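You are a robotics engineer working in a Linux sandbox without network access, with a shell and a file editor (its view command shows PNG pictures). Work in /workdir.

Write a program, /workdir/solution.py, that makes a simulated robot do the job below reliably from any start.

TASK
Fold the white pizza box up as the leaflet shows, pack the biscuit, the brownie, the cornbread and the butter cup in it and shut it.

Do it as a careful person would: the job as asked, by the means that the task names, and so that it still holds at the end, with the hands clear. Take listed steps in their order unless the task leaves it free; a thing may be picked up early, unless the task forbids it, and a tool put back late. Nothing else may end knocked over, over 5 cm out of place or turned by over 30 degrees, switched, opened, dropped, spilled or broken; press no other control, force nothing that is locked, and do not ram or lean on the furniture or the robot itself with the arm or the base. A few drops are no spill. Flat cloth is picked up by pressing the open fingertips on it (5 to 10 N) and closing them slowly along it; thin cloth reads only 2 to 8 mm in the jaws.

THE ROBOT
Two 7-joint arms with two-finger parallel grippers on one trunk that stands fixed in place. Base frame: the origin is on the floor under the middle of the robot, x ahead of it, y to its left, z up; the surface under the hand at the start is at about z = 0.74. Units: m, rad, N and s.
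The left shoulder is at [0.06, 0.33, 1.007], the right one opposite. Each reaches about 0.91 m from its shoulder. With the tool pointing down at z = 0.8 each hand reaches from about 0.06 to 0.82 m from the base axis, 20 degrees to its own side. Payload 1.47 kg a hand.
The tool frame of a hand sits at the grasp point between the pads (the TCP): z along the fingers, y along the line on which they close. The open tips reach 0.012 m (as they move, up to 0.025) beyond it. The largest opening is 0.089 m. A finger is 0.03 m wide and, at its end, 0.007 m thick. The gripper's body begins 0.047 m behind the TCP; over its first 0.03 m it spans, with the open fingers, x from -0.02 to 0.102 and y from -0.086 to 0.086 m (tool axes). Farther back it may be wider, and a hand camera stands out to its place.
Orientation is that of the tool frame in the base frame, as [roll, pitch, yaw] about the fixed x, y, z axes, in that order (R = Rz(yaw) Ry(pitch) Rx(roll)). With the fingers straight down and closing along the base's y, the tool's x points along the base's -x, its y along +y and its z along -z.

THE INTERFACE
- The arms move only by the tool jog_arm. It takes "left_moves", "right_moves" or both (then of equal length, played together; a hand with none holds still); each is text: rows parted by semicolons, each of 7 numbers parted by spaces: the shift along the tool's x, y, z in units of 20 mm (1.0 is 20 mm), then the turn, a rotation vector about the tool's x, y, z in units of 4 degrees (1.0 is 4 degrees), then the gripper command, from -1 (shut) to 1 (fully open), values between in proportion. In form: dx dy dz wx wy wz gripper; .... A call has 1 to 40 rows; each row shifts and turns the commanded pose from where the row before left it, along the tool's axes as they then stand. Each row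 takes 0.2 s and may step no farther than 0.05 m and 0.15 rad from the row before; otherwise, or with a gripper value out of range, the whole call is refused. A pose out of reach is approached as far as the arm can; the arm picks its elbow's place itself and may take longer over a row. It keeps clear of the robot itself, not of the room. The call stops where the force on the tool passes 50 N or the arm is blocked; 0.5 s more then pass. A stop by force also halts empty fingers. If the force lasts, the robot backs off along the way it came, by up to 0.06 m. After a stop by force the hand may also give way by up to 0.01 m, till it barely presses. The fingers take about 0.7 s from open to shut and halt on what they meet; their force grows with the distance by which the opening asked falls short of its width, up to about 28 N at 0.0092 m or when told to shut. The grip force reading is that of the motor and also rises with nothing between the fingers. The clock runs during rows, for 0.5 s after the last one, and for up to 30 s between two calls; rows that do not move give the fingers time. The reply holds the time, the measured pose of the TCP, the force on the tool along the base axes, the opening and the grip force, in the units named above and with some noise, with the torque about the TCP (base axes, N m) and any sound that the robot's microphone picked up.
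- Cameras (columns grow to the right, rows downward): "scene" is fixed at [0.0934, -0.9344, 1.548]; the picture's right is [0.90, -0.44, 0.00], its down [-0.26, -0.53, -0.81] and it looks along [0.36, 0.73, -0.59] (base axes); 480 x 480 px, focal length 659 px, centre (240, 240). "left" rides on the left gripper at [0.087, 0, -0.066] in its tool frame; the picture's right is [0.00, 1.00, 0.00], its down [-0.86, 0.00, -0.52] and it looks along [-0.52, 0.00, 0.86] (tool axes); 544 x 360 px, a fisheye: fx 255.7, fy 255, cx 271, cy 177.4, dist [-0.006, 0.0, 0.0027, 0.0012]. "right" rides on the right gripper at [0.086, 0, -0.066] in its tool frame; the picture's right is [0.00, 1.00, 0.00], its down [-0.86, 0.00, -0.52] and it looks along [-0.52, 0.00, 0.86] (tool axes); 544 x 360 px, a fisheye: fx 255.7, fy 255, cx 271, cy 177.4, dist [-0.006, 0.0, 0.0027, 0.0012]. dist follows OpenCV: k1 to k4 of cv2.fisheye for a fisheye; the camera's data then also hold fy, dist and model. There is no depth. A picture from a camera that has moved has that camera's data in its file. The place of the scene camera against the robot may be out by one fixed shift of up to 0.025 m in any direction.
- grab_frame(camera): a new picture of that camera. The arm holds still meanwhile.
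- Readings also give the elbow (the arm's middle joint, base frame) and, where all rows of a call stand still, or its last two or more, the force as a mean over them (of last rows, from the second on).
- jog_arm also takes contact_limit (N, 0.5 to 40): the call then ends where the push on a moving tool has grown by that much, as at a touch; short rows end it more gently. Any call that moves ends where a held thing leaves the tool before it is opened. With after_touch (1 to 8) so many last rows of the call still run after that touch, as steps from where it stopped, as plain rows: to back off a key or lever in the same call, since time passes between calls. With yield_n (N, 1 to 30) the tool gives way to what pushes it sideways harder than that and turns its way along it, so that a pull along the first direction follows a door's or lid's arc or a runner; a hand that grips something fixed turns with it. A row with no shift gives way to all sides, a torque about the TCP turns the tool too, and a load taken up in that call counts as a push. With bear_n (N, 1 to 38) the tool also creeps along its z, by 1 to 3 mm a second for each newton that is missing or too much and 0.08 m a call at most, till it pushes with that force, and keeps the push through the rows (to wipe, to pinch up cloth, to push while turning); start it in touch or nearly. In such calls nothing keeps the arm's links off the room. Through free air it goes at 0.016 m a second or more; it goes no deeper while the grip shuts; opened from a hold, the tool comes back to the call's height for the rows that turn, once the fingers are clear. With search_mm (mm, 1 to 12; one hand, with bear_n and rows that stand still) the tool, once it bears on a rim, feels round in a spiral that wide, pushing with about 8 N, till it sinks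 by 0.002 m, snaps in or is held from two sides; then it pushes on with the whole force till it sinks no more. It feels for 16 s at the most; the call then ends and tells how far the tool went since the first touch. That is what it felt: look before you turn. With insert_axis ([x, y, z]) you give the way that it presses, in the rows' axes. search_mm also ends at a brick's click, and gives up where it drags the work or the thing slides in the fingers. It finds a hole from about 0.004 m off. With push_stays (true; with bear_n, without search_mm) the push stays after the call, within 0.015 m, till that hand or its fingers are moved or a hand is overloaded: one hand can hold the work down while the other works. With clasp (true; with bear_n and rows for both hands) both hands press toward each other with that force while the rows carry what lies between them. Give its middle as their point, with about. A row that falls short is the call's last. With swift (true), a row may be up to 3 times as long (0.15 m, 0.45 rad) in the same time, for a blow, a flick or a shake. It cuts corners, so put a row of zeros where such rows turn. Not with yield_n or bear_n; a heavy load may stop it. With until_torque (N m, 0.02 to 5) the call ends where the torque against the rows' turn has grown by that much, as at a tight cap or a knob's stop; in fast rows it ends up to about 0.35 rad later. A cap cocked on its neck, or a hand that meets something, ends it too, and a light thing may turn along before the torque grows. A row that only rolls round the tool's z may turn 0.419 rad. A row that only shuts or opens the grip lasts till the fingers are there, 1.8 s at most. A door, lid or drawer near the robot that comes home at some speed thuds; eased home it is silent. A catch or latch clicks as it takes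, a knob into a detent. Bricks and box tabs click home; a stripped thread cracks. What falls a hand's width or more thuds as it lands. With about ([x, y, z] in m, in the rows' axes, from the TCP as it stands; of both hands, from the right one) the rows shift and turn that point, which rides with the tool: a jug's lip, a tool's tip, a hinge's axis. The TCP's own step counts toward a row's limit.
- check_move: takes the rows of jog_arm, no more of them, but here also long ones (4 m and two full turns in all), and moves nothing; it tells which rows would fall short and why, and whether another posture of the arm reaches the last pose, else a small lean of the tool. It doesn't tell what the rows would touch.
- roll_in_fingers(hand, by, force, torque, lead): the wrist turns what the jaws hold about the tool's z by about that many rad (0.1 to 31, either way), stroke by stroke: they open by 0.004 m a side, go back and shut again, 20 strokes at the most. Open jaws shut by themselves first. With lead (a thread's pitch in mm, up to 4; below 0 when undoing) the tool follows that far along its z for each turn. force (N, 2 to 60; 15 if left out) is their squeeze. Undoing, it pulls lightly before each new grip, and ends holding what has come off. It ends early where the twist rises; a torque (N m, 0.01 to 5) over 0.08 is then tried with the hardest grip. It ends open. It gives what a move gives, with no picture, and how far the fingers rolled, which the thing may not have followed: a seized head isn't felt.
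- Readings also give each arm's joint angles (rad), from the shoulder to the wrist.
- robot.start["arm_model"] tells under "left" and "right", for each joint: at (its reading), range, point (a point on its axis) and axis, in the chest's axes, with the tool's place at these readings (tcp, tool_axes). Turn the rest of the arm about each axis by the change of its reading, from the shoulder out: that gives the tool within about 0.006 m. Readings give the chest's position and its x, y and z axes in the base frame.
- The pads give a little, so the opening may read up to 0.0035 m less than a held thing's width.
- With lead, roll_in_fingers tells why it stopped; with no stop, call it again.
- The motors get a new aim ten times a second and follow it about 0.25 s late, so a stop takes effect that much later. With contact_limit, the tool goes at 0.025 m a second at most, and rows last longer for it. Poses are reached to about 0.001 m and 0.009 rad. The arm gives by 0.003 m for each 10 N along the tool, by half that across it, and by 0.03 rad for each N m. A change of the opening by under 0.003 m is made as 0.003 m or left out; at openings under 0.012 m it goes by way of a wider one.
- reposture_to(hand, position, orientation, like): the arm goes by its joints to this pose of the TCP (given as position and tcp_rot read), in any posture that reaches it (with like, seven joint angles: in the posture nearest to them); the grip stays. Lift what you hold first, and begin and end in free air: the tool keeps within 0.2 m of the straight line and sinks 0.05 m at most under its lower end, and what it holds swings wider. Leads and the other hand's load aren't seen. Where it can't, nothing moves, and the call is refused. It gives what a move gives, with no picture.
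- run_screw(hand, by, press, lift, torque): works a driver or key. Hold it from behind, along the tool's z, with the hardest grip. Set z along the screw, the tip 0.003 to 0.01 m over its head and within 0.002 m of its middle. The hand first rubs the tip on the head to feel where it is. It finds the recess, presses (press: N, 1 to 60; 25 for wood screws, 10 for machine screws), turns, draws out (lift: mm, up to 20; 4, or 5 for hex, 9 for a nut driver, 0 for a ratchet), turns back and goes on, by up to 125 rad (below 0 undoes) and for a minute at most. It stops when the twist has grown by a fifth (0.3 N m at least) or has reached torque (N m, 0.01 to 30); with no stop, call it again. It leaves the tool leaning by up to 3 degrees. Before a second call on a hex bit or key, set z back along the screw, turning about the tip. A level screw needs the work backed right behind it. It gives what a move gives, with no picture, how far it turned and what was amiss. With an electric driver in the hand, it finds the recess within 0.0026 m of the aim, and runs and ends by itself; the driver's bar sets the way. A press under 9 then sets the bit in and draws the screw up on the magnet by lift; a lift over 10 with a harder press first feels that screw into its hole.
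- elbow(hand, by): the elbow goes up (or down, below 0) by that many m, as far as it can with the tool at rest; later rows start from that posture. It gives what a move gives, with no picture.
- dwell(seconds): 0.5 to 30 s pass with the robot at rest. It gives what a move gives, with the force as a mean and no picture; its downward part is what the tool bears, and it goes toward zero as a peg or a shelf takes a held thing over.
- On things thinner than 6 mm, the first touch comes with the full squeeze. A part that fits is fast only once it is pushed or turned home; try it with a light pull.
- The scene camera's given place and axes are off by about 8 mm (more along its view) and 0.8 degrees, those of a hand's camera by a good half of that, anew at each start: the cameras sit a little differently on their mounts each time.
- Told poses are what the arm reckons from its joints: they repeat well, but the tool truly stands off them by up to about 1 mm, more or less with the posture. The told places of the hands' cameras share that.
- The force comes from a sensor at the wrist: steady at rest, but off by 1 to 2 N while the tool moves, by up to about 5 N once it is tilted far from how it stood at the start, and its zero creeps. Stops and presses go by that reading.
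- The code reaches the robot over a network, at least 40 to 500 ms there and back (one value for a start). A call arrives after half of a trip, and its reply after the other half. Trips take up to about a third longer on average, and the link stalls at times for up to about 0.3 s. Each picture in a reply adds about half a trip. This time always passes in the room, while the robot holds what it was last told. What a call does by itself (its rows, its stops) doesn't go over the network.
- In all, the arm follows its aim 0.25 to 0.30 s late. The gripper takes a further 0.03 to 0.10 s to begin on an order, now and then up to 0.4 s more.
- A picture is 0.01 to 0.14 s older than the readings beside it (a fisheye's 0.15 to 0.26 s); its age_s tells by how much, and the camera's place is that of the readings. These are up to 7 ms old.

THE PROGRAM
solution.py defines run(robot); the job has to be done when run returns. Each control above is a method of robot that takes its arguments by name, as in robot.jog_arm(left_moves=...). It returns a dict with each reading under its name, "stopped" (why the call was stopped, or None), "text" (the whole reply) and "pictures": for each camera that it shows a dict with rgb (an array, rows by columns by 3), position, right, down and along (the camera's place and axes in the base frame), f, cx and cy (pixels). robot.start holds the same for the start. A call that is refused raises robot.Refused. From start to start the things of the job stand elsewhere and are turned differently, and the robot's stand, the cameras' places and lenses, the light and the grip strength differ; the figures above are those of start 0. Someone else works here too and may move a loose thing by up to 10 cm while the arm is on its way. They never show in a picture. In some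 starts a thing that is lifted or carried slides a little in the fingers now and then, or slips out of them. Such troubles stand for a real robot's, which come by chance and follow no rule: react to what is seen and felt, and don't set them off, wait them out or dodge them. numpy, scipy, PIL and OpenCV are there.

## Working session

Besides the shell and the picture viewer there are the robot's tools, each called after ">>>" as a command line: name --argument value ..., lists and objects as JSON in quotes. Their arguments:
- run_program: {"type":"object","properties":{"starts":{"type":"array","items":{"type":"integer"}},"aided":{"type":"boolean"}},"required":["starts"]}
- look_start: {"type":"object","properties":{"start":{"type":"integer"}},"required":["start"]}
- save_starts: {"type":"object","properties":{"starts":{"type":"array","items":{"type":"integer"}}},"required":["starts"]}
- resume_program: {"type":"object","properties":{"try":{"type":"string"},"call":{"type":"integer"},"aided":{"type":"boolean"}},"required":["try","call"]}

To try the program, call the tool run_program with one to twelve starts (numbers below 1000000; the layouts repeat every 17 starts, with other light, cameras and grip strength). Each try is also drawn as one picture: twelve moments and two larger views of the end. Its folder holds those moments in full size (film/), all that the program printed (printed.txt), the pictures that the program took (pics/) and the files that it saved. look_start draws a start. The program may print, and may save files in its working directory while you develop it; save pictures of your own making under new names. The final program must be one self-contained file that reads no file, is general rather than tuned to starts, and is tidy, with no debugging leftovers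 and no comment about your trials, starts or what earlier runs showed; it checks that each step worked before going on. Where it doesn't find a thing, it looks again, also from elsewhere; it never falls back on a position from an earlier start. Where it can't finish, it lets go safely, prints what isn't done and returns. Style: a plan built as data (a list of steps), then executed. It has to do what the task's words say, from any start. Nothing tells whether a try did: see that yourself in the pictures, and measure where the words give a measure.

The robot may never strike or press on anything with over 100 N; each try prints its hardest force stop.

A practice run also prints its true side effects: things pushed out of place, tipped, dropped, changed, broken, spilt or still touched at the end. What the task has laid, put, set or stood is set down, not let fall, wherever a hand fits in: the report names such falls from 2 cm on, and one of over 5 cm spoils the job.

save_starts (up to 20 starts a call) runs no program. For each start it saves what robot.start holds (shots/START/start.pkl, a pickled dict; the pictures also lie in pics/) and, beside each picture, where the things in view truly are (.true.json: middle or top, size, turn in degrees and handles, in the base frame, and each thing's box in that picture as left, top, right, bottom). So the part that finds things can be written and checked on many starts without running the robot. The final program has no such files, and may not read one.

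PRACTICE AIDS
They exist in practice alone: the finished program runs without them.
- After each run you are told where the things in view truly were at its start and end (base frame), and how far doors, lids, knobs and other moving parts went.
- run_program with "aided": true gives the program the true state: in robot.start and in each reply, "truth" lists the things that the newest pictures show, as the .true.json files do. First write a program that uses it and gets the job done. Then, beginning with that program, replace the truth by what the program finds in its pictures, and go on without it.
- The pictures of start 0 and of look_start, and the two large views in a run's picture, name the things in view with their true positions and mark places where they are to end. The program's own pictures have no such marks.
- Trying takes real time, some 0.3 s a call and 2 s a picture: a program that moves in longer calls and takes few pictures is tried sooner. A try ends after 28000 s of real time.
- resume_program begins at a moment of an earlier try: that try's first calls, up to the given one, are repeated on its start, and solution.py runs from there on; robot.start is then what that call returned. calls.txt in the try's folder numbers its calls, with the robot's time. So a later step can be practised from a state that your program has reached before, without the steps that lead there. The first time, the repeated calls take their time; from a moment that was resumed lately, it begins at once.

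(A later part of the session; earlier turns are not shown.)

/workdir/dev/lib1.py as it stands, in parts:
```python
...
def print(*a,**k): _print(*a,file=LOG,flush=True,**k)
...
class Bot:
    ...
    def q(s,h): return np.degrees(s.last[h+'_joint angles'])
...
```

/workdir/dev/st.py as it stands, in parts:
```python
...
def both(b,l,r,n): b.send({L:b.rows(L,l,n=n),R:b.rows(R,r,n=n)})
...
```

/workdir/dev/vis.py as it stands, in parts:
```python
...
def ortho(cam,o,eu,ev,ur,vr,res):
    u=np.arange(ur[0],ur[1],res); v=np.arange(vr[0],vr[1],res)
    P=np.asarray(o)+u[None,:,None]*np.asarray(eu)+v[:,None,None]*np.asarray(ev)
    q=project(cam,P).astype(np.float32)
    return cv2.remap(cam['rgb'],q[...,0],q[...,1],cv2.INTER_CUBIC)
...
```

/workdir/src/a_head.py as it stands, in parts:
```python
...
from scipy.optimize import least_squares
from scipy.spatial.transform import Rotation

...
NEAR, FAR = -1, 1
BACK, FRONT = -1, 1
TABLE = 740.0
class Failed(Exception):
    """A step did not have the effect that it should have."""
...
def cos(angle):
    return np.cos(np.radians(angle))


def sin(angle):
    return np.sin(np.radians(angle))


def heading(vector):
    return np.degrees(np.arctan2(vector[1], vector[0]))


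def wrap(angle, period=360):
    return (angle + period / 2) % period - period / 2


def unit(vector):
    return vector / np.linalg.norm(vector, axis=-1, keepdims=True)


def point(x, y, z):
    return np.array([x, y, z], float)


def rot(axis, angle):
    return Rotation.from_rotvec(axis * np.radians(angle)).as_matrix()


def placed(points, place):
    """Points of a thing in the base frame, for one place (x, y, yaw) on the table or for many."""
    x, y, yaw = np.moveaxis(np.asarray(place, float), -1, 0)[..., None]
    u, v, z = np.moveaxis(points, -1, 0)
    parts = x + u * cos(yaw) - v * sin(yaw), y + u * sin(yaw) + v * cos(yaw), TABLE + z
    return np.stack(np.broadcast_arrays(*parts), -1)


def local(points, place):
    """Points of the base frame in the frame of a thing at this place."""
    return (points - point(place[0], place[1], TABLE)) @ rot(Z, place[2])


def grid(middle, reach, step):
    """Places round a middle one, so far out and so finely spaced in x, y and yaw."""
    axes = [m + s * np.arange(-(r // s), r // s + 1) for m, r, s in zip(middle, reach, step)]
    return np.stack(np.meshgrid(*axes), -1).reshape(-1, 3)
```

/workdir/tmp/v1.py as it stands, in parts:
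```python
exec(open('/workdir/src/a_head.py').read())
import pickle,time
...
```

```bash
cd /workdir && cat > tmp/o1.py <<'E'
import pickle,numpy as np,cv2,sys
sys.path.insert(0,'dev'); import vis
L=pickle.load(open('dev/layouts.pkl','rb')); ims=[]
for n in range(17):
    s=pickle.load(open(f'shots/{n}/start.pkl','rb')); b=L[n]['white pizza box']['centre']
    im=vis.ortho(s['pictures']['scene'],[b[0],b[1],.74],[1,0,0],[0,-1,0],(-.36,.5),(-.5,.6),.003).copy()
    for k in range(-3,5): cv2.line(im,(int((k*.1+.36)/.003),0),(int((k*.1+.36)/.003),8),(255,0,0)); cv2.circle(im,(int((k*.1+.36)/.003),166),2,(255,0,0),-1)
    cv2.putText(im,str(n),(5,30),0,.8,(255,0,0),2); ims.append(im)
ims.append(ims[0]*0)
cv2.imwrite('tmp/a.png',np.vstack([np.hstack(ims[k:k+6]) for k in range(0,18,6)])[...,::-1])
for n in range(17):
    print(n,*['%s L%d R%d'%(k[:4],*[np.hypot(L[n][k]['centre'][0]-.06,L[n][k]['centre'][1]-y)*1000 for y in(.33,-.33)]) for k in('biscuit','brownie','cornbread','butter cup') if k in L[n]])
E
python3 tmp/o1.py
```

```text
0 bisc L366 R676 brow L533 R769 corn L725 R877 butt L636 R809
1 bisc L446 R512 brow L506 R574 corn L631 R733 butt L746 R741
2 bisc L611 R632 brow L605 R515 corn L699 R723 butt L820 R843
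3 bisc L308 R579 brow L426 R741 corn L637 R810 butt L349 R692
4 bisc L499 R593 brow L581 R695 corn L753 R799 butt L856 R922
5 bisc L461 R595 brow L704 R714 corn L843 R916 butt L731 R812
6 bisc L494 R383 brow L399 R486 corn L542 R586 butt L703 R689
7 bisc L417 R479 brow L569 R644 corn L662 R700 butt L760 R841
8 bisc L625 R751 brow L461 R596 corn L687 R729 butt L426 R525
9 bisc L525 R567 brow L661 R669 corn L749 R749 butt L819 R849
10 bisc L476 R634 brow L544 R693 corn L672 R807 butt L781 R874
11 bisc L568 R759 brow L369 R632 corn L660 R831 butt L457 R688
12 bisc L316 R571 brow L392 R587 corn L520 R668 butt L608 R755
13 bisc L527 R624 brow L609 R700 corn L696 R781 butt L773 R837
14 bisc L445 R511 brow L634 R652 corn L531 R566 butt L764 R719
15 bisc L508 R543 brow L550 R715 corn L617 R678 butt L680 R768
16 bisc L472 R555 brow L652 R747 corn L557 R697 butt L741 R863
```

View /workdir/tmp/a.png

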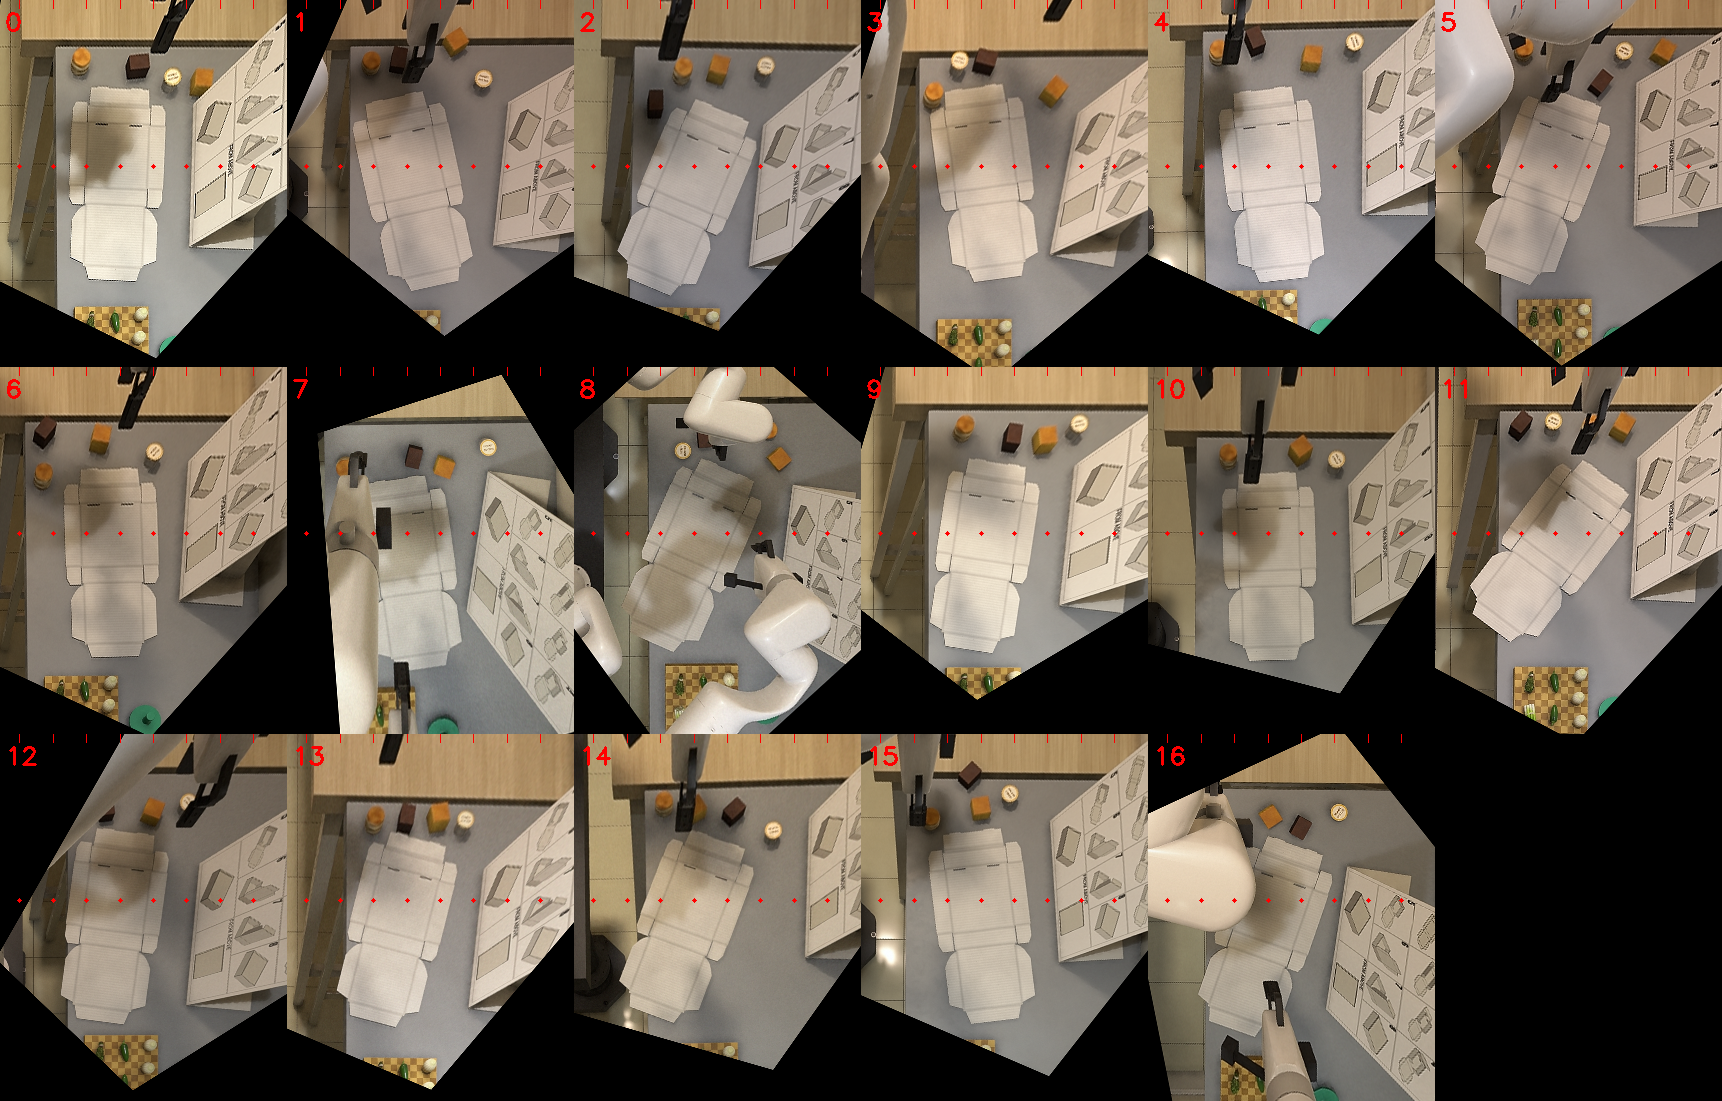

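```bash
cd /workdir && python3 - <<'E'
s=open('src/a_head.py').read()
s=s.replace("from scipy.spatial.transform","from scipy.spatial import cKDTree\nfrom scipy.spatial.transform")
s=s.rstrip()+'''


def lattice(low, high, spacing):
    """Points that fill the block between two corners."""
    axes = [np.linspace(a, b, int(np.ceil(abs(b - a) / spacing)) + 1) for a, b in zip(low, high)]
    return np.stack(np.meshgrid(*axes), -1).reshape(-1, 3)


def circle(radius, z):
    angles = np.arange(0, 360, 10)
    return np.column_stack([radius * cos(angles), radius * sin(angles), np.full(len(angles), z)])


'''
open('src/a_head.py','w').write(s)
E
cat > src/b_box.py <<'E'
# ----------------------------------------------------------------------------------------- the box

HALF_CARD = 1.4
HALF_WIDTH, HALF_DEPTH, WALL = 91.0, 96.5, 48.0
LID_HALF_WIDTH, LID_LENGTH = 87.0, 183.5


class Panel:
    """One convex piece of the flat blank, creased to its parent."""

    def __init__(self, parent, outward, corners):
        corners = np.array([(u, v, HALF_CARD) for u, v in corners])
        self.corners = corners[np.argsort(heading((corners - corners.mean(0)).T))]
        self.sides = np.roll(self.corners, -1, 0) - self.corners
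        self.parent = parent
        self.axis = np.cross(outward, Z)
        self.pivot = corners[np.argmin(corners @ outward)]
        counts = np.round(np.linalg.norm(self.sides, axis=1) / 7).astype(int)
        self.along = np.repeat(unit(self.sides), counts, 0)
        self.rim = np.array([corner + side * (i + 0.5) / count
                             for corner, side, count in zip(self.corners, self.sides, counts)
                             for i in range(count)])
        face = lattice(corners.min(0), corners.max(0), 9)
        self.face = np.vstack([self.rim, face[self.covers(face)]])

    def covers(self, points):
        return (np.cross(self.sides, points[:, None] - self.corners)[..., 2] > 0).all(1)


def cut_blank():
    def across(parent, outward, *corners):
        return Panel(parent, outward, [(side * u, v) for u, v in corners for side in (NEAR, FAR)])

    panels = {
        "floor": across(None, Y, (91, -96.5), (91, 96.5)),
        "front": across("floor", Y, (89, 96.5), (89, 144.5)),
        "ledge": across("front", Y, (89, 144.5), (89, 151.5)),
        "inner": across("ledge", Y, (88, 151.5), (86, 195)),
        "back": across("floor", -Y, (89, -96.5), (89, -144.5)),
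        "lid": across("back", -Y, (87, -144.5), (87, -328)),
        "flap": across("lid", -Y, (81, -328), (70, -365.5)),
    }
    wall = (91, -93), (139, -93), (139, 93), (91, 93)
    ear = (92, 93), (137, 93), (136.5, 130.5), (126, 149.5), (92, 149.5)
    wing = (87, -151), (105, -161.5), (117, -176.5), (126, -194.5), (126, -303.5), (87, -318)
    tab = (32, 195), (69, 195), (67, 198.5), (34, 198.5)
    for side in NEAR, FAR:
        panels["side", side] = Panel("floor", side * X, np.multiply(wall, (side, 1)))
        panels["wing", side] = Panel("lid", side * X, np.multiply(wing, (side, 1)))
        panels["tab", side] = Panel("inner", Y, np.multiply(tab, (side, 1)))
        for end in BACK, FRONT:
            panels["ear", side, end] = Panel(("side", side), end * Y, np.multiply(ear, (side, end)))
    return panels


BLANK = cut_blank()


def panel_frames(folds):
    """For each panel the turn and shift that take it from the flat blank to where it is folded."""
    frames = {None: (np.eye(3), np.zeros(3))}
    for name, panel in BLANK.items():
        turn, shift = frames[panel.parent]
        fold = rot(panel.axis, folds.get(name, 0))
        frames[name] = turn @ fold, shift + turn @ (panel.pivot - fold @ panel.pivot)
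        yield (panel, *frames[name])


def box_surface(folds):
    return np.vstack([panel.face @ turn.T + shift for panel, turn, shift in panel_frames(folds)])


def box_edges(folds, eye):
    """Points on the panels' edges, the way along the edge and the way off it as the eye sees it."""
    edges = []
    for panel, turn, shift in panel_frames(folds):
        points, along = panel.rim @ turn.T + shift, panel.along @ turn.T
        facing = np.sign((eye - points[0]) @ turn[:, 2])
        off = facing * unit(np.cross(points - eye, along))
        edges.append(np.stack([points + facing * HALF_CARD * turn[:, 2], along, off]))
    return np.concatenate(edges, 1)


def on_outline(folds, eye):
    """Which of the edge points have no card beside them, seen from the eye."""
    points, _, off = box_edges(folds, eye)
    free = np.ones(len(points), bool)
    for panel, turn, shift in panel_frames(folds):
        start = (eye - shift) @ turn
        for gap in 4, 8:
            rays = (points + gap * off - eye) @ turn
            free &= ~panel.covers(start + rays * (HALF_CARD - start[2]) / rays[:, 2:])
    return free


E
cat > src/c_see.py <<'E'
# ------------------------------------------------------------------------------------------ seeing

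MOUNT_SPREAD = np.array([4, 4, 5, 0.45, 0.45, 0.45, 1])


class View:
    """One picture of a hand's camera.

    mount tells how the camera truly sits: its shift, its turn and by how many pixels bright things
    bleed over their edges.
    """

    def __init__(self, picture, mount):
        self.picture, self.mount = picture, mount
        axes = np.column_stack([picture[name] for name in ("right", "down", "along")])
        self.axes = Rotation.from_matrix(axes).as_matrix()
        self.eye = 1000 * np.array(picture["position"])
        self.rgb = cv2.GaussianBlur(np.asarray(picture["rgb"], np.float32), (0, 0), 0.7)
        self.light = np.log(self.rgb[..., :2].mean(2) + 12)

    def project(self, points):
        lens = self.picture
        points = (points - self.eye) @ self.axes - self.mount[:3]
        turn = Rotation.from_rotvec(np.radians(self.mount[3:6])).as_matrix()
        x, y, z = np.moveaxis(points @ turn, -1, 0)
        radius = np.hypot(x, y) + 1e-9
        angle = np.arctan2(radius, z)
        scale = angle * np.polyval([*lens["dist"][::-1], 1], angle ** 2) / radius
        return np.stack([lens["cx"] + lens["f"] * x * scale, lens["cy"] + lens["fy"] * y * scale], -1)

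    def light_at(self, pixels, order=0):
        return map_coordinates(self.light, [pixels[..., 1], pixels[..., 0]], order=order, cval=np.nan)

    def contrast(self, inside, outside):
        """From -1 to 1, how clearly each inside point is brighter than its outside one."""
        step = self.light_at(self.project(inside)) - self.light_at(self.project(outside))
        return np.nan_to_num(np.tanh(step / 0.15))

    def find_edges(self, edges, place, reach):
        """The steps from bright to dark near these edge points: if found, where, and their normals."""
        points, along, off = edges
        pixels = self.project(placed(points, place))
        normals = unit(self.project(placed(points + along, place)) - pixels)[:, ::-1] * [1, -1]
        outward = self.project(placed(points + off, place)) - pixels
        normals *= np.sign((outward * normals).sum(1, keepdims=True))
        offsets = np.arange(-reach - 0.75, reach + 0.76, 0.25)
        light = np.exp(self.light_at(pixels[:, None] + normals[:, None] * offsets[:, None], 1))
        steps = np.nan_to_num((light[:, :-6] - light[:, 6:]) / light.mean(1, keepdims=True))
        offsets, top = offsets[3:-3], steps.max(1)
        peak = offsets[steps.argmax(1)]
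        weights = np.maximum(steps - 0.6 * top[:, None], 1e-9) * (abs(offsets - peak[:, None]) < 2)
        middle = weights @ offsets / weights.sum(1)
        return (top > 0.04) & (abs(peak) < reach), pixels + normals * middle[:, None], normals


def search(outlines, places, gap):
    """The place at which the outlines (view, points, way off the edge) show best, and how well."""
    scores = np.concatenate([
        np.hstack([view.contrast(placed(points - gap * off, some), placed(points + gap * off, some))
                   for view, points, off in outlines]).mean(1)
        for some in np.array_split(places, len(places) // 4000 + 1)])
    return places[scores.argmax()], scores.max()


class Box:
    """What is known of the box: its place on the table and the angle of each crease."""

    def __init__(self):
        self.place = np.zeros(3)
        self.folds = {}

    def outline(self, view, every):
        eye = local(view.eye, self.place) if self.folds else 1e4 * Z
        points, _, off = box_edges(self.folds, eye)[:, on_outline(self.folds, eye)][:, ::every]
        return view, points, off

    def search_widely(self, views, middle, reach):
        outlines = [self.outline(view, 3) for view in views]
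        self.place, _ = search(outlines, grid(middle, reach, (12, 12, 3)), 11)
        return self.search_nearby(views, (18, 18, 5))

    def search_nearby(self, views, reach):
        outlines = [self.outline(view, 2) for view in views]
        self.place, score = search(outlines, grid(self.place, reach, (3, 3, 0.8)), 3.5)
        return score

    def fit(self, views, creases=(), mounts=()):
        """Fit the place, these creases and these camera mounts to the outline in the views.

        Returns how many points of the outline lie on an edge in the pictures.
        """
        first = np.concatenate([self.place, [self.folds.get(name, 0) for name in creases], *mounts])
        spread = np.concatenate([[10, 10, 4], [8] * len(creases), *[MOUNT_SPREAD for _ in mounts]])

        def misses(change, matches):
            values = first + change * spread
            self.place = values[:3]
            self.folds.update(zip(creases, values[3:]))
            for mount, part in zip(mounts, values[3 + len(creases):].reshape(-1, 7)):
                mount[:] = part
            parts = []
            for view, chosen, pixels, normals in matches:
                points = box_edges(self.folds, local(view.eye, self.place))[0, chosen]
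                miss = (view.project(placed(points, self.place)) - pixels) * normals
                parts.append(miss.sum(1) + view.mount[6])
            return np.concatenate([0.5 * change, *parts])

        change = np.zeros(len(first))
        for reach in 6, 3, 2:
            matches = []
            for view in views:
                eye = local(view.eye, self.place)
                chosen = np.flatnonzero(on_outline(self.folds, eye))
                edges = box_edges(self.folds, eye)[:, chosen]
                found, pixels, normals = view.find_edges(edges, self.place, reach)
                matches.append((view, chosen[found], pixels[found], normals[found]))
            change = least_squares(misses, change, args=(matches,), loss="cauchy",
                                   f_scale=reach / 4, ftol=1e-4).x
            left = misses(change, matches)[len(change):]
        return int((abs(left) < 0.8).sum())


E
cat > src/d_arm.py <<'E'
# ---------------------------------------------------------------------------------------- the arms

JOINT_STIFFNESS = np.array([900, 800, 700, 750, 350, 350, 300])
FULL_OPENING = 88.8
WRIST_RANGE = 250, 622


class Pose(NamedTuple):
    """A hand's pose in the box's frame; a turn or opening that is left out stays as it is.

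    tip is the point midway between the fingertips, push the force that they should exert there.
    """
    tip: np.ndarray
    turn: Optional[np.ndarray] = None
    opening: Optional[float] = None
    push: Optional[np.ndarray] = None

    def moved(self, shift):
        return self._replace(tip=self.tip + shift)


def down(azimuth, lean=0, toward=0):
    """Fingers down with the camera out at this azimuth, and the wrist leaning toward another."""
    return rot(rot(Z, toward) @ Y, lean) @ rot(Z, azimuth) @ np.diag([1.0, -1, -1])


def tip_length(opening):
    """How far the fingertips stand beyond the TCP; they swing on an arc."""
    return np.sqrt(55.0 ** 2 - (opening / 2 - 9) ** 2) - 30.04


def hand_points(opening):
    """Points that fill the fingers, knuckles, body, camera and wrist, from the fingertips."""
    half, knuckle = opening / 2, 49 + 0.42 * opening
    blocks = [((-32, -52, -71), (32, 52, -170), 22), ((70, -20, -73), (102, 20, -110), 20),
              ((-62, -20, -105), (85, 20, -150), 30), ((-48, -48, -175), (48, 48, -300), 48)]
    for side in -1, 1:
        blocks += [((-15, side * half, 0), (15, side * (half + 7), -8), 8),
                   ((-15, side * half, -12), (15, side * (half + 13), -52), 13),
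                   ((-15, side * half, -58), (15, side * knuckle, -80), 15)]
    return np.vstack([lattice(*block) for block in blocks])


class Arm:
    """One arm: where it was last sent, what it feels and how to move it."""

    def __init__(self, rig, name, side):
        self.rig, self.name, self.side = rig, name, side
        self.model = rig.readings["arm_model"][name]
        self.shoulder = point(60, 330 * side, 1007)
        self.mount = np.zeros(7)
        self.opening = min(self.width, FULL_OPENING)
        self.pressing = self.pinching = None
        self.settle()

    def reading(self, name):
        return np.array(self.rig.readings[f"{self.name}_{name}"], float)

    @property
    def width(self):
        return 1000 * self.reading("gripper_width")

    @property
    def force(self):
        return self.reading("wrist_force") @ self.rig.axes

    @property
    def measured(self):
        turn = Rotation.from_euler("xyz", self.reading("tcp_rot")).as_matrix()
        return 1000 * self.reading("position"), turn

    def pose_of(self, position, turn):
        tip = local(position + turn[:, 2] * tip_length(self.opening), self.rig.box.place)
        return Pose(tip, self.rig.axes.T @ turn, self.opening)

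    @property
    def pose(self):
        return self.pose_of(*self.sent)

    @property
    def tip(self):
        """Where the fingertips are measured to be."""
        return self.pose_of(*self.measured).tip

    def settle(self):
        """Count further moves from the measured pose."""
        self.sent = self.measured
        self.aim = self.sent[1]

    def bearing(self, tip):
        """How far this place is from the shoulder's axis, and in which direction."""
        way = (tip - local(self.shoulder, self.rig.box.place))[:2]
        return np.linalg.norm(way), heading(way)

    def stretch(self, pose, place):
        """How far the wrist is from the shoulder in this pose, with the box at this place or these."""
        ends = placed(pose.tip - np.outer([269, 270], pose.turn[:, 2]), place)
        way, axis = self.shoulder - ends[..., 0, :], ends[..., 1, :] - ends[..., 0, :]
        along = (way * axis).sum(-1)
        return np.hypot(along, np.sqrt((way * way).sum(-1) - along ** 2) - 76)

    def give(self, push):
        """The shift and turn (base frame) by which the aim must lead the hand to push so hard."""
        model = self.model
        turn, shift, pivots, axes = np.eye(3), np.zeros(3), [], []
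        for pivot, axis, angle in zip(np.array(model["point"]), unit(np.array(model["axis"])),
                                      self.reading("joint angles") - model["at"]):
            pivots.append(turn @ pivot + shift)
            axes.append(turn @ axis)
            joint = rot(axis, np.degrees(angle))
            turn, shift = turn @ joint, shift + turn @ (pivot - joint @ pivot)
        tip = model["tcp"] + np.array(model["tool_axes"][2]) * tip_length(self.opening) / 1000
        levers = np.cross(axes, turn @ tip + shift - pivots)
        angles = levers @ self.rig.axes @ push / JOINT_STIFFNESS
        return 1000 * angles @ levers, Rotation.from_rotvec(angles @ axes).as_matrix()

    def rows(self, way, step=30, swing=7.5, count=None):
        """The TCP's poses and the openings, row by row, along these poses."""
        (position, turn), opening, rows = self.sent, self.opening, []
        for pose in way:
            self.aim = self.aim if pose.turn is None else self.rig.axes @ pose.turn
            opening = opening if pose.opening is None else pose.opening
            lead, tilt = (0, np.eye(3)) if pose.push is None else self.give(pose.push)
            new_turn = tilt @ self.aim
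            tip = placed(pose.tip, self.rig.box.place)[0] + lead
            shift = tip - new_turn[:, 2] * tip_length(opening) - position
            spin = Rotation.from_matrix(turn.T @ new_turn).as_rotvec()
            parts = count or int(max(np.linalg.norm(shift) / step,
                                     np.degrees(np.linalg.norm(spin)) / swing)) + 1
            rows += [(position + shift * k, turn @ Rotation.from_rotvec(spin * k).as_matrix(), opening)
                     for k in np.arange(1, parts + 1) / parts]
            position, turn = position + shift, new_turn
        return rows

    def words(self, rows):
        lines = []
        for position, turn, self.opening in rows:
            shift = (position - self.sent[0]) @ self.sent[1]
            spin = np.degrees(Rotation.from_matrix(self.sent[1].T @ turn).as_rotvec())
            numbers = *shift / 20, *spin / 4, 2 * self.opening / FULL_OPENING - 1
            lines.append(" ".join(f"{number:.5f}" for number in numbers))
            self.sent = position, turn
        return ";".join(lines)

    def move(self, *way, step=30, swing=7.5, **options):
        return self.rig.play({self: self.rows(way, step, swing)}, **options)

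    def stay(self, rows, **options):
        return self.rig.play({self: [(*self.sent, self.opening)] * rows}, **options)

    def touches(self, pose, limit=4, step=5):
        """Feel toward this pose, and tell whether something was met."""
        return bool(self.move(pose, step=step, contact_limit=limit)["stopped"])

    def ease_to(self, pose):
        if self.touches(pose):
            raise Failed(f"the {self.name} hand met something on its way")

    def travel(self, pose, height):
        """Rise to this height, cross over with the wrist turning the way it can, and come down."""
        now = self.pose
        ends = []
        for tip, turn, *_ in now, pose:
            axis = np.cross(turn[:, 2], Z) + 1e-12
            lean = unit(axis) * np.arccos(np.clip(-turn[2, 2], -1, 1))
            outward = self.bearing(tip - 250 * turn[:, 2])[1]
            azimuth = heading(Rotation.from_rotvec(-lean).apply(turn[:, 0]))
            ends.append([*tip[:2], max(tip[2], height), *lean, outward + wrap(azimuth - outward)])
        way = [Pose(row[:3], Rotation.from_rotvec(row[3:6]).as_matrix() @ down(row[6]), pose.opening)
               for row in np.linspace(*ends, 5)]
        self.move(way[0]._replace(opening=None), *way[1:], pose)
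        self.settle()

    def unwind(self, pose):
        """Go to this pose by the joints, into the posture with the elbow up and the wrist untwisted."""
        position, turn, _ = self.rows([pose])[-1]
        outward = heading(position - self.shoulder)
        roll = wrap(heading(turn[:, 0]) - outward)
        like = np.radians([-self.side * outward, 0, 0, 110, 0, 70, self.side * roll])
        self.rig.call("reposture_to", hand=self.name, position=list(position / 1000), like=list(like),
                      orientation=list(Rotation.from_matrix(turn).as_euler("xyz")))
        self.settle()

    def look(self):
        reply = self.rig.call("grab_frame", camera=self.name)
        return View(reply["pictures"][self.name], self.mount)

    def press(self, pose, height):
        """Hold the box down on the table with the shut fingertips."""
        if self.pressing is pose:
            return
        self.release()
        self.travel(pose.moved(30 * Z), height)
        if not self.touches(pose.moved(-4 * Z), 3, 3) or self.tip[2] > 18:
            raise Failed("the floor of the box was not where it was seen")
        self.pressing = pose
        way = unit(self.give(-Z)[0] * [0.65, 0.65, 1]) @ self.sent[1]
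        self.stay(10, bear_n=28, push_stays=True, insert_axis=list(way))

    def pinch(self, name, thickest=5):
        """Shut the jaws on the card that stands between them."""
        tip = self.pose.tip
        self.pinching = name
        self.move(Pose(tip, opening=thickest + 9))
        self.move(*[Pose(tip, opening=0)] * 4)
        if not 1.2 < self.width < thickest:
            raise Failed(f"the {name} is not between the fingers")

    def release(self):
        """Stop pressing or pinching, and draw the fingers back from the card."""
        if self.pressing:
            self.pressing = None
            self.settle()
            relief = self.give(max(self.force[2], 0) * Z)[0] @ self.rig.axes * [0.65, 0.65, 1]
            self.move(Pose(self.tip + relief), Pose(self.tip + relief + 15 * Z), step=4)
            self.settle()
        if self.pinching:
            self.pinching = None
            opened = self.pose._replace(opening=30)
            self.move(opened, opened)
            self.move(opened.moved(-55 * opened.turn[:, 2]), step=20)


class Rig:
    """The robot with its two arms, and what it knows of the things on the table."""

    def __init__(self, robot):
        self.robot = robot
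        self.readings = dict(robot.start)
        self.box = Box()
        self.leaflet = None
        self.foods = {}
        self.left, self.right = self.arms = Arm(self, "left", 1), Arm(self, "right", -1)

    @property
    def axes(self):
        return rot(Z, self.box.place[2])

    def call(self, control, **arguments):
        try:
            reply = getattr(self.robot, control)(**arguments)
        except self.robot.Refused as refusal:
            for arm in self.arms:
                arm.settle()
            raise Failed(f"{control} was refused: {refusal}") from refusal
        self.readings.update(reply)
        return reply

    def wait(self, seconds):
        self.call("dwell", seconds=seconds)

    def play(self, rows, carrying=False, **options):
        """Play the rows of one arm or of both. Card that springs off a finger does not end them."""
        done, total = 0, min(len(some) for some in rows.values())
        while done < total:
            moves = {f"{arm.name}_moves": arm.words(some[done:done + 40]) for arm, some in rows.items()}
            reply = self.call("jog_arm", **moves, **options)
            short = "out of reach" in reply["text"]
            if not (reply["stopped"] or short):
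                done += 40
                continue
            left_tool = "left the tool" in reply["text"]
            if left_tool and not carrying:
                for arm in rows:
                    arm.sent = arm.measured
                done += int(re.search(r"in row (\d+)", reply["text"])[1]) - 1
                continue
            for arm in rows:
                arm.settle()
            if short or left_tool or "contact_limit" not in options:
                raise Failed(f"a move fell short: {reply['stopped'] or 'out of reach'}")
            break
        return reply

    def move_both(self, left_way, right_way, count):
        self.play({self.left: self.left.rows(left_way, count=count),
                   self.right: self.right.rows(right_way, count=count)})


E
python3 - <<'E'
import pickle
for n in (0,1,5,8):
    s=pickle.load(open(f'/workdir/shots/{n}/start.pkl','rb'))
    print([k for k in s] if n==0 else '',s['chest position'],s['arm_model']['left']['point'][0],s['left_position'],s['right_position'])
E
```

```text
['stopped', 'text', 'time', 'left_position', 'left_tcp_rot', 'left_wrist_force', 'left_moment', 'left_gripper_width', 'left_grasp_force', 'left_joint angles', 'left_elbow', 'right_position', 'right_tcp_rot', 'right_wrist_force', 'right_moment', 'right_gripper_width', 'right_grasp_force', 'right_joint angles', 'right_elbow', 'chest position', 'chest axes', 'pictures', 'arm_model'] [0.0, -0.0003, 1.0069] [0.06, 0.33, 0.0] [0.3727, 0.2741, 1.0813] [0.448, -0.1147, 1.0448]
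 [0.0, -0.0, 1.0071] [0.06, 0.33, 0.0] [0.4336, 0.1627, 1.0406] [0.4097, -0.2151, 1.0643]
 [-0.0, 0.0001, 1.0071] [0.06, 0.33, 0.0] [0.4395, 0.1441, 1.0473] [0.4336, -0.162, 1.0061]
 [-0.0001, 0.0002, 1.0071] [0.06, 0.33, 0.0] [0.4356, 0.1548, 0.988] [0.5439, -0.1993, 0.9796]
```

```bash
cd /workdir && cat > tmp/c1.py <<'E'
import pickle
exec(''.join(open('/workdir/src/'+f).read() for f in('a_head.py','b_box.py','c_see.py')))
np.set_printoptions(precision=2,suppress=True,linewidth=200)
L=pickle.load(open('/workdir/dev/layouts.pkl','rb')); rows=[]
for n in range(17):
    s=pickle.load(open(f'/workdir/shots/{n}/start.pkl','rb')); row=[]
    for h in ('left','right'):
        v=View(s['pictures'][h],np.zeros(7)); c=-np.diff(np.log(v.rgb+8),axis=2); ok=(v.rgb.min(2)>40)&(v.rgb.max(2)<250); c-=np.percentile(c[ok],15,axis=0)
        out=[]
        for k in('biscuit','brownie','cornbread','butter cup'):
            p=np.array(L[n][k]['centre'])*1000+[0,0,11]; q=v.project(p).round().astype(int)
            row.append(cv2.resize(cv2.getRectSubPix(s['pictures'][h]['rgb'],(50,50),tuple(q*1.)),None,fx=2,fy=2))
            if h=='left' and 0<q[0]<544 and 0<q[1]<360 and k!='butter cup': out+=[k[:4],c[q[1],q[0]],'%.2f'%(v.rgb[q[1],q[0],1]/np.median(v.rgb[ok][:,1]))]
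        if h=='left':
            b=np.array(L[n]['white pizza box']['centre'])*1000; q=v.project(b+[-100,520,0]).round().astype(int); print(n,*out,'wood',c[q[1],q[0]] if q[0]<544 else '')
    rows.append(np.vstack(row))
cv2.imwrite('/workdir/tmp/a.png',np.hstack(rows)[...,::-1])
E
python3 tmp/c1.py
```

```text
0 bisc [0.41 0.82] 0.80 brow [0.34 0.17] 0.39 corn [0.38 0.87] 0.82 wood [0.15 0.27]
1 bisc [0.45 0.86] 0.50 brow [0.32 0.2 ] 0.22 corn [0.4  0.87] 0.76 wood [0.13 0.24]
2 bisc [0.41 0.85] 0.75 brow [0.27 0.18] 0.21 corn [0.41 0.79] 0.73 wood [0.1  0.24]
3 bisc [0.41 0.82] 0.83 brow [0.32 0.15] 0.37 corn [0.39 0.86] 0.69 wood [0.12 0.23]
4 bisc [0.45 0.84] 0.72 brow [0.34 0.17] 0.36 corn [0.41 0.88] 0.77 wood [0.13 0.26]
5 bisc [0.43 0.85] 0.77 brow [0.34 0.14] 0.36 corn [0.42 0.85] 0.70 wood [0.13 0.26]
6 bisc [0.42 0.8 ] 0.57 brow [0.29 0.16] 0.40 corn [0.39 0.83] 0.83 wood [0.13 0.27]
7 bisc [0.42 0.81] 0.61 brow [0.34 0.18] 0.28 corn [0.41 0.94] 0.71 wood [0.11 0.23]
8 bisc [0.4  0.82] 0.84 brow [0.31 0.16] 0.40 corn [0.4  0.85] 0.75 wood [0.12 0.25]
9 bisc [0.44 0.8 ] 0.59 brow [0.33 0.15] 0.36 corn [0.38 0.88] 0.76 wood [0.14 0.25]
10 bisc [0.43 0.83] 0.65 brow [0.34 0.17] 0.35 corn [0.43 0.88] 0.70 wood [0.13 0.25]
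11 bisc [0.39 0.83] 0.84 brow [0.31 0.15] 0.34 corn [0.38 0.9 ] 0.81 wood [0.13 0.25]
12 bisc [0.4 0.8] 0.81 brow [0.29 0.12] 0.42 corn [0.41 0.8 ] 0.73 wood [0.12 0.22]
13 bisc [0.41 0.84] 0.58 brow [0.35 0.16] 0.36 corn [0.39 0.86] 0.75 wood [0.14 0.25]
14 bisc [0.42 0.81] 0.58 brow [0.35 0.2 ] 0.29 corn [0.39 0.76] 0.44 wood [0.11 0.22]
15 bisc [0.49 1.07] 0.34 brow [0.33 0.18] 0.36 corn [0.38 0.85] 0.77 wood [0.12 0.23]
16 bisc [0.44 0.86] 0.59 brow [0.33 0.14] 0.37 corn [0.39 0.8 ] 0.77 wood [0.12 0.23]
```

View /workdir/tmp/a.png

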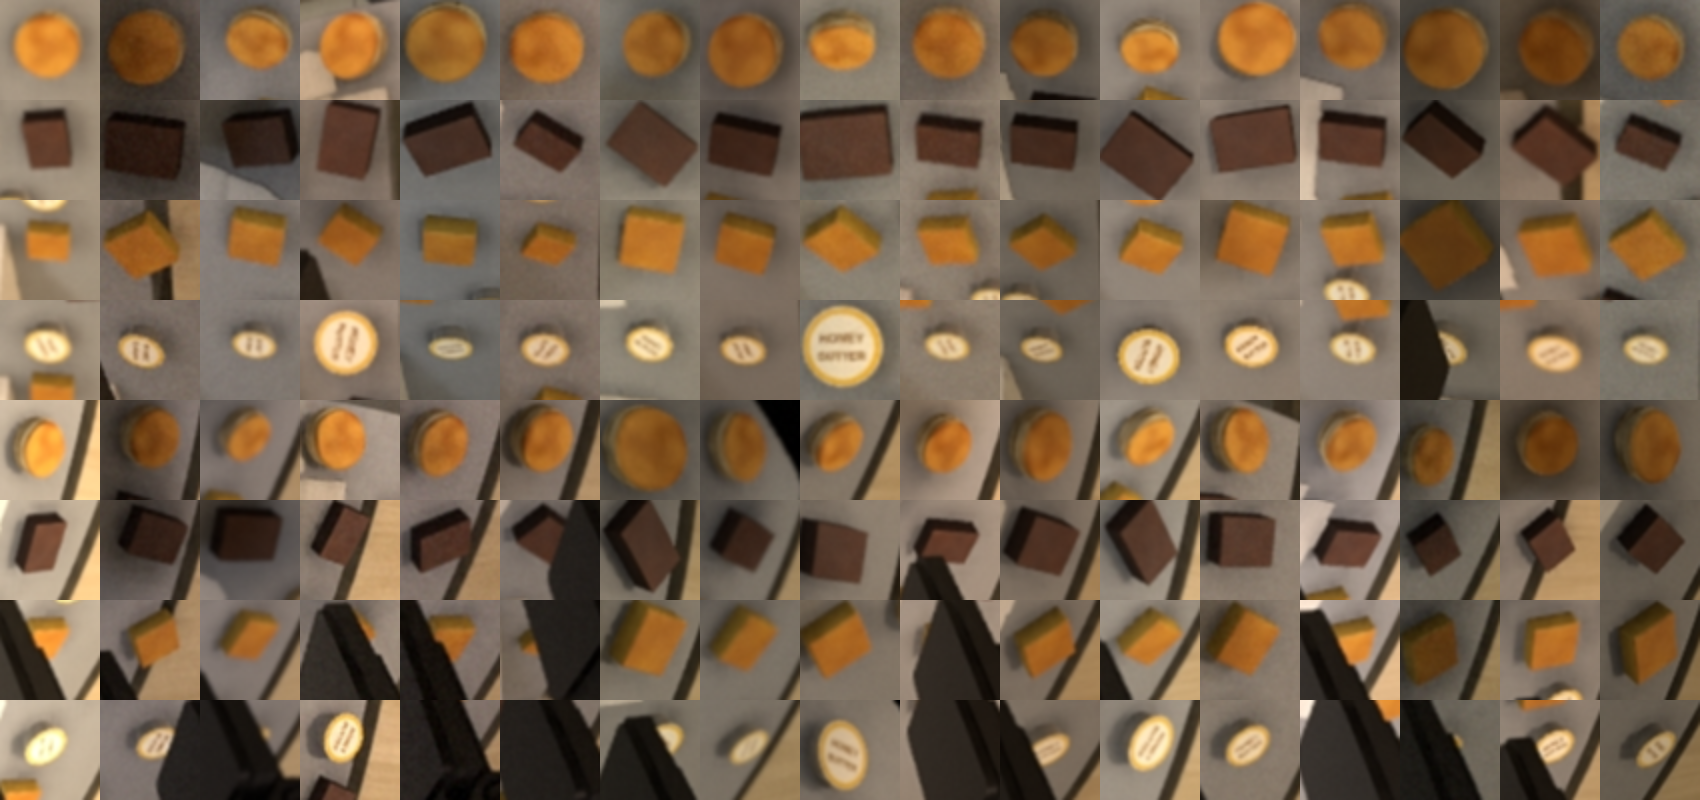

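```bash
cd /workdir && cat > src/c2_things.py <<'E'
class Food(NamedTuple):
    name: str
    top: np.ndarray     # the outline of its top face; the jaws close along its y
    period: int         # it may be gripped again after a turn by this much
    tint: tuple         # how much redder and yellower than the table its middle is
    edge_tint: tuple    # the weights of these two that make its edge stand out
    waist: float        # the height at which the pads meet it
    opening: float      # the opening at which they begin to bear on it
    grip: float         # the force that is enough to carry it


def oblong(length, width, z):
    return lattice((-length / 2, -width / 2, z), (length / 2, width / 2, z), 10)


BISCUIT = Food("biscuit", circle(26, 20), 15, (0.42, 0.83), (0, 1), 12, 53.2, 1.0)
BROWNIE = Food("brownie", oblong(57, 41, 22), 180, (0.32, 0.16), (3.6, -2.2), 11, 39.0, 1.0)
CORNBREAD = Food("cornbread", oblong(51, 51, 24), 90, (0.40, 0.85), (0, 1), 12, 50.4, 1.5)
BUTTER_CUP = Food("butter cup", circle(24, 21), 15, (0.07, 0.15), (0, 1), 20, 47.0, 0.8)
FOODS = BISCUIT, BROWNIE, CORNBREAD, BUTTER_CUP
LEAFLET = lattice((0, -210, 0), (0, 210, 265), 15) @ np.array([X, Y, (0.73, 0, 1)])


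def ground_point(view, pixel, height):
    """Roughly where the ray through this pixel comes down to this height over the table."""
    offset = (pixel - [view.picture["cx"], view.picture["cy"]]) / view.picture["f"]
    angle = np.linalg.norm(offset)
    ray = view.axes @ [*offset * np.sinc(angle / np.pi), np.cos(angle)]
    return view.eye + ray * (TABLE + height - view.eye[2]) / min(ray[2], -0.01)


def fit_food(view, food, contour, guess):
    """The place at which the food would show this contour, and by how many mm the two differ."""
    directions = circle(1, 0)[:, :2].T
    extents = (contour @ directions).max(0)
    scale = np.linalg.norm(guess - view.eye) / view.picture["f"]

    def misses(values):
        place, side_seen, blur = values[:3], values[3], values[4]
        shape = np.vstack([food.top, food.top * [1, 1, 1 - side_seen]])
        return ((view.project(placed(shape, place)) @ directions).max(0) + blur - extents) * scale

    bounds = [-np.inf] * 3 + [0, -1.2], [np.inf] * 3 + [0.1 if food is BUTTER_CUP else 1, 0.8]
    best = min((least_squares(misses, [*guess[:2], yaw, 0.05, 0], bounds=bounds, ftol=1e-3,
                              x_scale=[1, 1, 3, 0.1, 1])
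                for yaw in range(0, food.period, 45)), key=lambda fit: fit.cost)
    return np.sqrt(np.mean(best.fun ** 2)), best.x[:3]


def find_food(views, food, around, radius):
    """The food's place, if these views show it within the radius round a point."""
    found = []
    for view in views:
        tints = -np.diff(np.log(view.rgb + 8))
        tints -= np.percentile(tints[(view.rgb.min(2) > 40) & (view.rgb.max(2) < 250)], 15, axis=0)
        for level in 0.22, 0.35, 0.48, 0.62:
            mask = (tints @ food.edge_tint > level).astype(np.uint8)
            for contour in cv2.findContours(mask, cv2.RETR_LIST, cv2.CHAIN_APPROX_NONE)[0]:
                if not 30 < len(contour) < 900 or cv2.contourArea(contour, oriented=True) > 0:
                    continue
                contour = contour[:, 0]
                middle = (contour.min(0) + contour.max(0)) / 2
                guess = ground_point(view, middle, 18)
                inner, outer = (np.clip(middle + k * (contour - middle), 0, np.flip(mask.shape) - 1)
                                .astype(int).T[::-1] for k in (0.5, 1.4))
                if (np.linalg.norm(guess[:2] - around[:2]) < radius
                        and (abs(np.median(tints[tuple(inner)], 0) - food.tint) < (0.2, 0.33)).all()
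                        and np.percentile(tints[tuple(outer)][:, 1], 30) < 0.19):
                    found.append(fit_food(view, food, contour, guess))
    miss, place = min(found, key=lambda fit: fit[0], default=(np.inf, None))
    DBG[:] = sorted(found, key=lambda fit: fit[0])
    return place if miss < 1.3 else None


def find_leaflet(views, box_place):
    """The place of the middle of the leaflet's foot, if these views show it beyond the box."""
    foot, sides = LEAFLET[:, 2] == 0, (abs(LEAFLET[:, 1]) == 210) & (LEAFLET[:, 2] < 170)
    off = np.where(foot[:, None], -X, np.sign(LEAFLET) * Y)
    outlines = [(view, LEAFLET[foot ^ sides], off[foot ^ sides]) for view in views]
    middle = box_place[0] + 300, box_place[1], 0
    place, _ = search(outlines, grid(middle, (160, 260, 28), (12, 14, 3.5)), 12)
    place, score = search(outlines, grid(place, (15, 20, 4), (3, 4, 1)), 6)
    DBG[:] = [score]
    return place if score > 0.25 else None


E
cat > tmp/c2.py <<'E'
import pickle,time,json,glob
DBG=[]
exec(''.join(open('/workdir/src/'+f).read() for f in('a_head.py','b_box.py','c_see.py','c2_things.py')))
np.set_printoptions(precision=1,suppress=True,linewidth=200)
L=pickle.load(open('/workdir/dev/layouts.pkl','rb')); rows=[]
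for n in range(17):
    s=pickle.load(open(f'/workdir/shots/{n}/start.pkl','rb')); V=[View(s['pictures'][h],np.zeros(7)) for h in ('left','right')]
    b=L[n]['white pizza box']; tr=np.array([b['centre'][0]*1000,b['centre'][1]*1000,wrap(b['yaw']-180)])
    t0=time.time(); B=Box(); sc=B.search_widely(V,(550,-130,0),(220,300,60)); t1=time.time(); k=B.fit(V,mounts=[v.mount for v in V]); t2=time.time()
    lf=find_leaflet(V,B.place); out=[B.place-tr,'%.2f'%sc,k,'t %.1f %.1f'%(t1-t0,t2-t1),None if lf is None else (lf-[*tr[:2],0]).round(),'%.2f'%DBG[0]]
    for f in FOODS:
        p=find_food(V,f,B.place,700); t=L[n][f.name]; c=np.array(t['centre'][:2])*1000
        wrong=[m for m,q in DBG if np.linalg.norm(q[:2]-c)>20]
        out+=['|',None if p is None else '%.0f,%.0f'%(np.linalg.norm(p[:2]-c),wrap(p[2]-t['yaw'],f.period)*(f.period>15)),'%.1f'%DBG[0][0] if DBG else '-','%.1f'%wrong[0] if wrong else '-']
    print(n,*out,'%.1f'%(time.time()-t2))
E
python3 tmp/c2.py
```

```text
0 [ 0.5  2.  -0. ] 0.80 475 t 1.9 0.4 [219. -64.  -4.] 0.72 | 2,-0 0.3 1.3 | 1,0 0.6 10.6 | 3,-1 1.2 3.0 | 0,-0 0.5 7.6 0.9
1 [-6.2  5.2 -0.6] 0.56 432 t 1.9 0.5 [267. -23.  -6.] 0.57 | 5,0 0.2 2.3 | 6,-0 0.6 3.2 | 6,-0 1.2 3.3 | 7,0 0.5 6.6 1.0
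2 [-1.8  6.5  0.3] 0.67 397 t 1.8 0.5 [181. -55.  -4.] 0.56 | 5,-0 0.4 1.6 | 4,0 0.7 - | 5,-0 0.7 3.1 | 5,-0 0.6 10.9 0.9
3 [-5.2  0.6  0.3] 0.81 450 t 1.8 0.4 [235. -97. -12.] 0.59 | 3,-0 0.3 1.7 | 5,-0 0.7 7.9 | 8,-1 1.0 3.5 | 4,0 0.3 5.1 0.9
4 [ 1.   1.8 -0.2] 0.79 435 t 2.0 0.4 [280.  30.   0.] 0.63 | 1,0 0.3 1.6 | 1,0 0.7 3.8 | 3,1 0.9 3.2 | 1,-0 0.5 3.5 1.0
5 [-2.5  2.7 -0. ] 0.69 430 t 1.8 0.4 [253.   5.  -2.] 0.61 | 2,-0 0.3 1.8 | 2,-3 1.0 5.4 | 4,0 1.0 3.3 | 2,-0 0.4 4.0 0.9
6 [-1.4  7.   0.2] 0.75 449 t 1.8 0.4 [218.  11.  -6.] 0.65 | 4,0 0.3 2.0 | 4,2 0.7 - | 2,1 0.7 4.6 | 5,0 0.5 9.3 0.9
7 [-3.3  0.1 -0.2] 0.67 441 t 1.8 0.5 [213.   4. -10.] 0.65 | 1,0 0.2 1.6 | 4,0 0.8 12.5 | 5,2 0.7 3.0 | 5,0 0.4 199.8 0.9
8 [ 2.4  1.1 -0.5] 0.50 297 t 1.8 0.5 [248. -85.  -8.] 0.70 | 4,0 0.4 1.6 | 2,-0 0.6 10.8 | 1,-1 0.7 2.7 | 3,-0 0.2 8.1 0.9
9 [-0.2  2.3  0.3] 0.82 439 t 1.7 0.4 [237. -30.  -7.] 0.64 | 1,-0 0.3 2.1 | 1,2 0.8 3.9 | 1,1 0.7 3.6 | None 3.5 3.5 1.0
10 [-3.5 -0.9 -0.4] 0.68 448 t 1.8 0.4 [245. -63.   0.] 0.67 | 2,-0 0.4 1.7 | 3,-0 0.6 13.6 | 4,2 0.9 3.3 | None 3.0 4.0 0.9
11 [7.1 1.8 0.4] 0.48 411 t 1.8 0.7 [211.  -4.  -2.] 0.63 | 4,-0 0.4 1.8 | 4,0 0.6 - | 4,-1 0.8 2.8 | 4,0 0.2 4.4 0.9
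12 [-4.2  3.2  0.1] 0.66 416 t 1.9 0.5 [ 221. -123.   -6.] 0.61 | 3,-0 0.3 2.0 | 3,-1 0.6 8.6 | 6,1 0.8 3.3 | 5,0 0.4 10.4 1.1
13 [0.6 2.9 0. ] 0.58 440 t 2.0 0.4 [229. -93.  -7.] 0.52 | 1,-0 0.3 2.0 | 1,1 0.6 5.4 | 2,1 0.8 3.4 | 3,0 0.8 8.0 1.1
14 [ 1.4 -2.6  0.1] 0.60 394 t 1.9 0.4 [340.  23.  -2.] 0.57 | 4,-0 0.2 2.3 | 5,-0 0.5 5.2 | 3,-0 0.7 3.1 | None 2.9 6.7 1.1
15 [0.4 7.3 0.2] 0.63 429 t 2.0 0.4 [225.  17.   2.] 0.70 | 4,0 0.4 2.1 | 4,-0 0.7 - | 6,1 0.7 3.2 | 5,-0 0.6 18.1 0.9
16 [ 0.4  1.8 -0.1] 0.68 441 t 2.3 0.4 [189. -82.  -8.] 0.60 | 1,-0 0.3 2.3 | 1,0 1.0 4.3 | 2,1 0.8 3.3 | None 6.8 7.4 1.0
```

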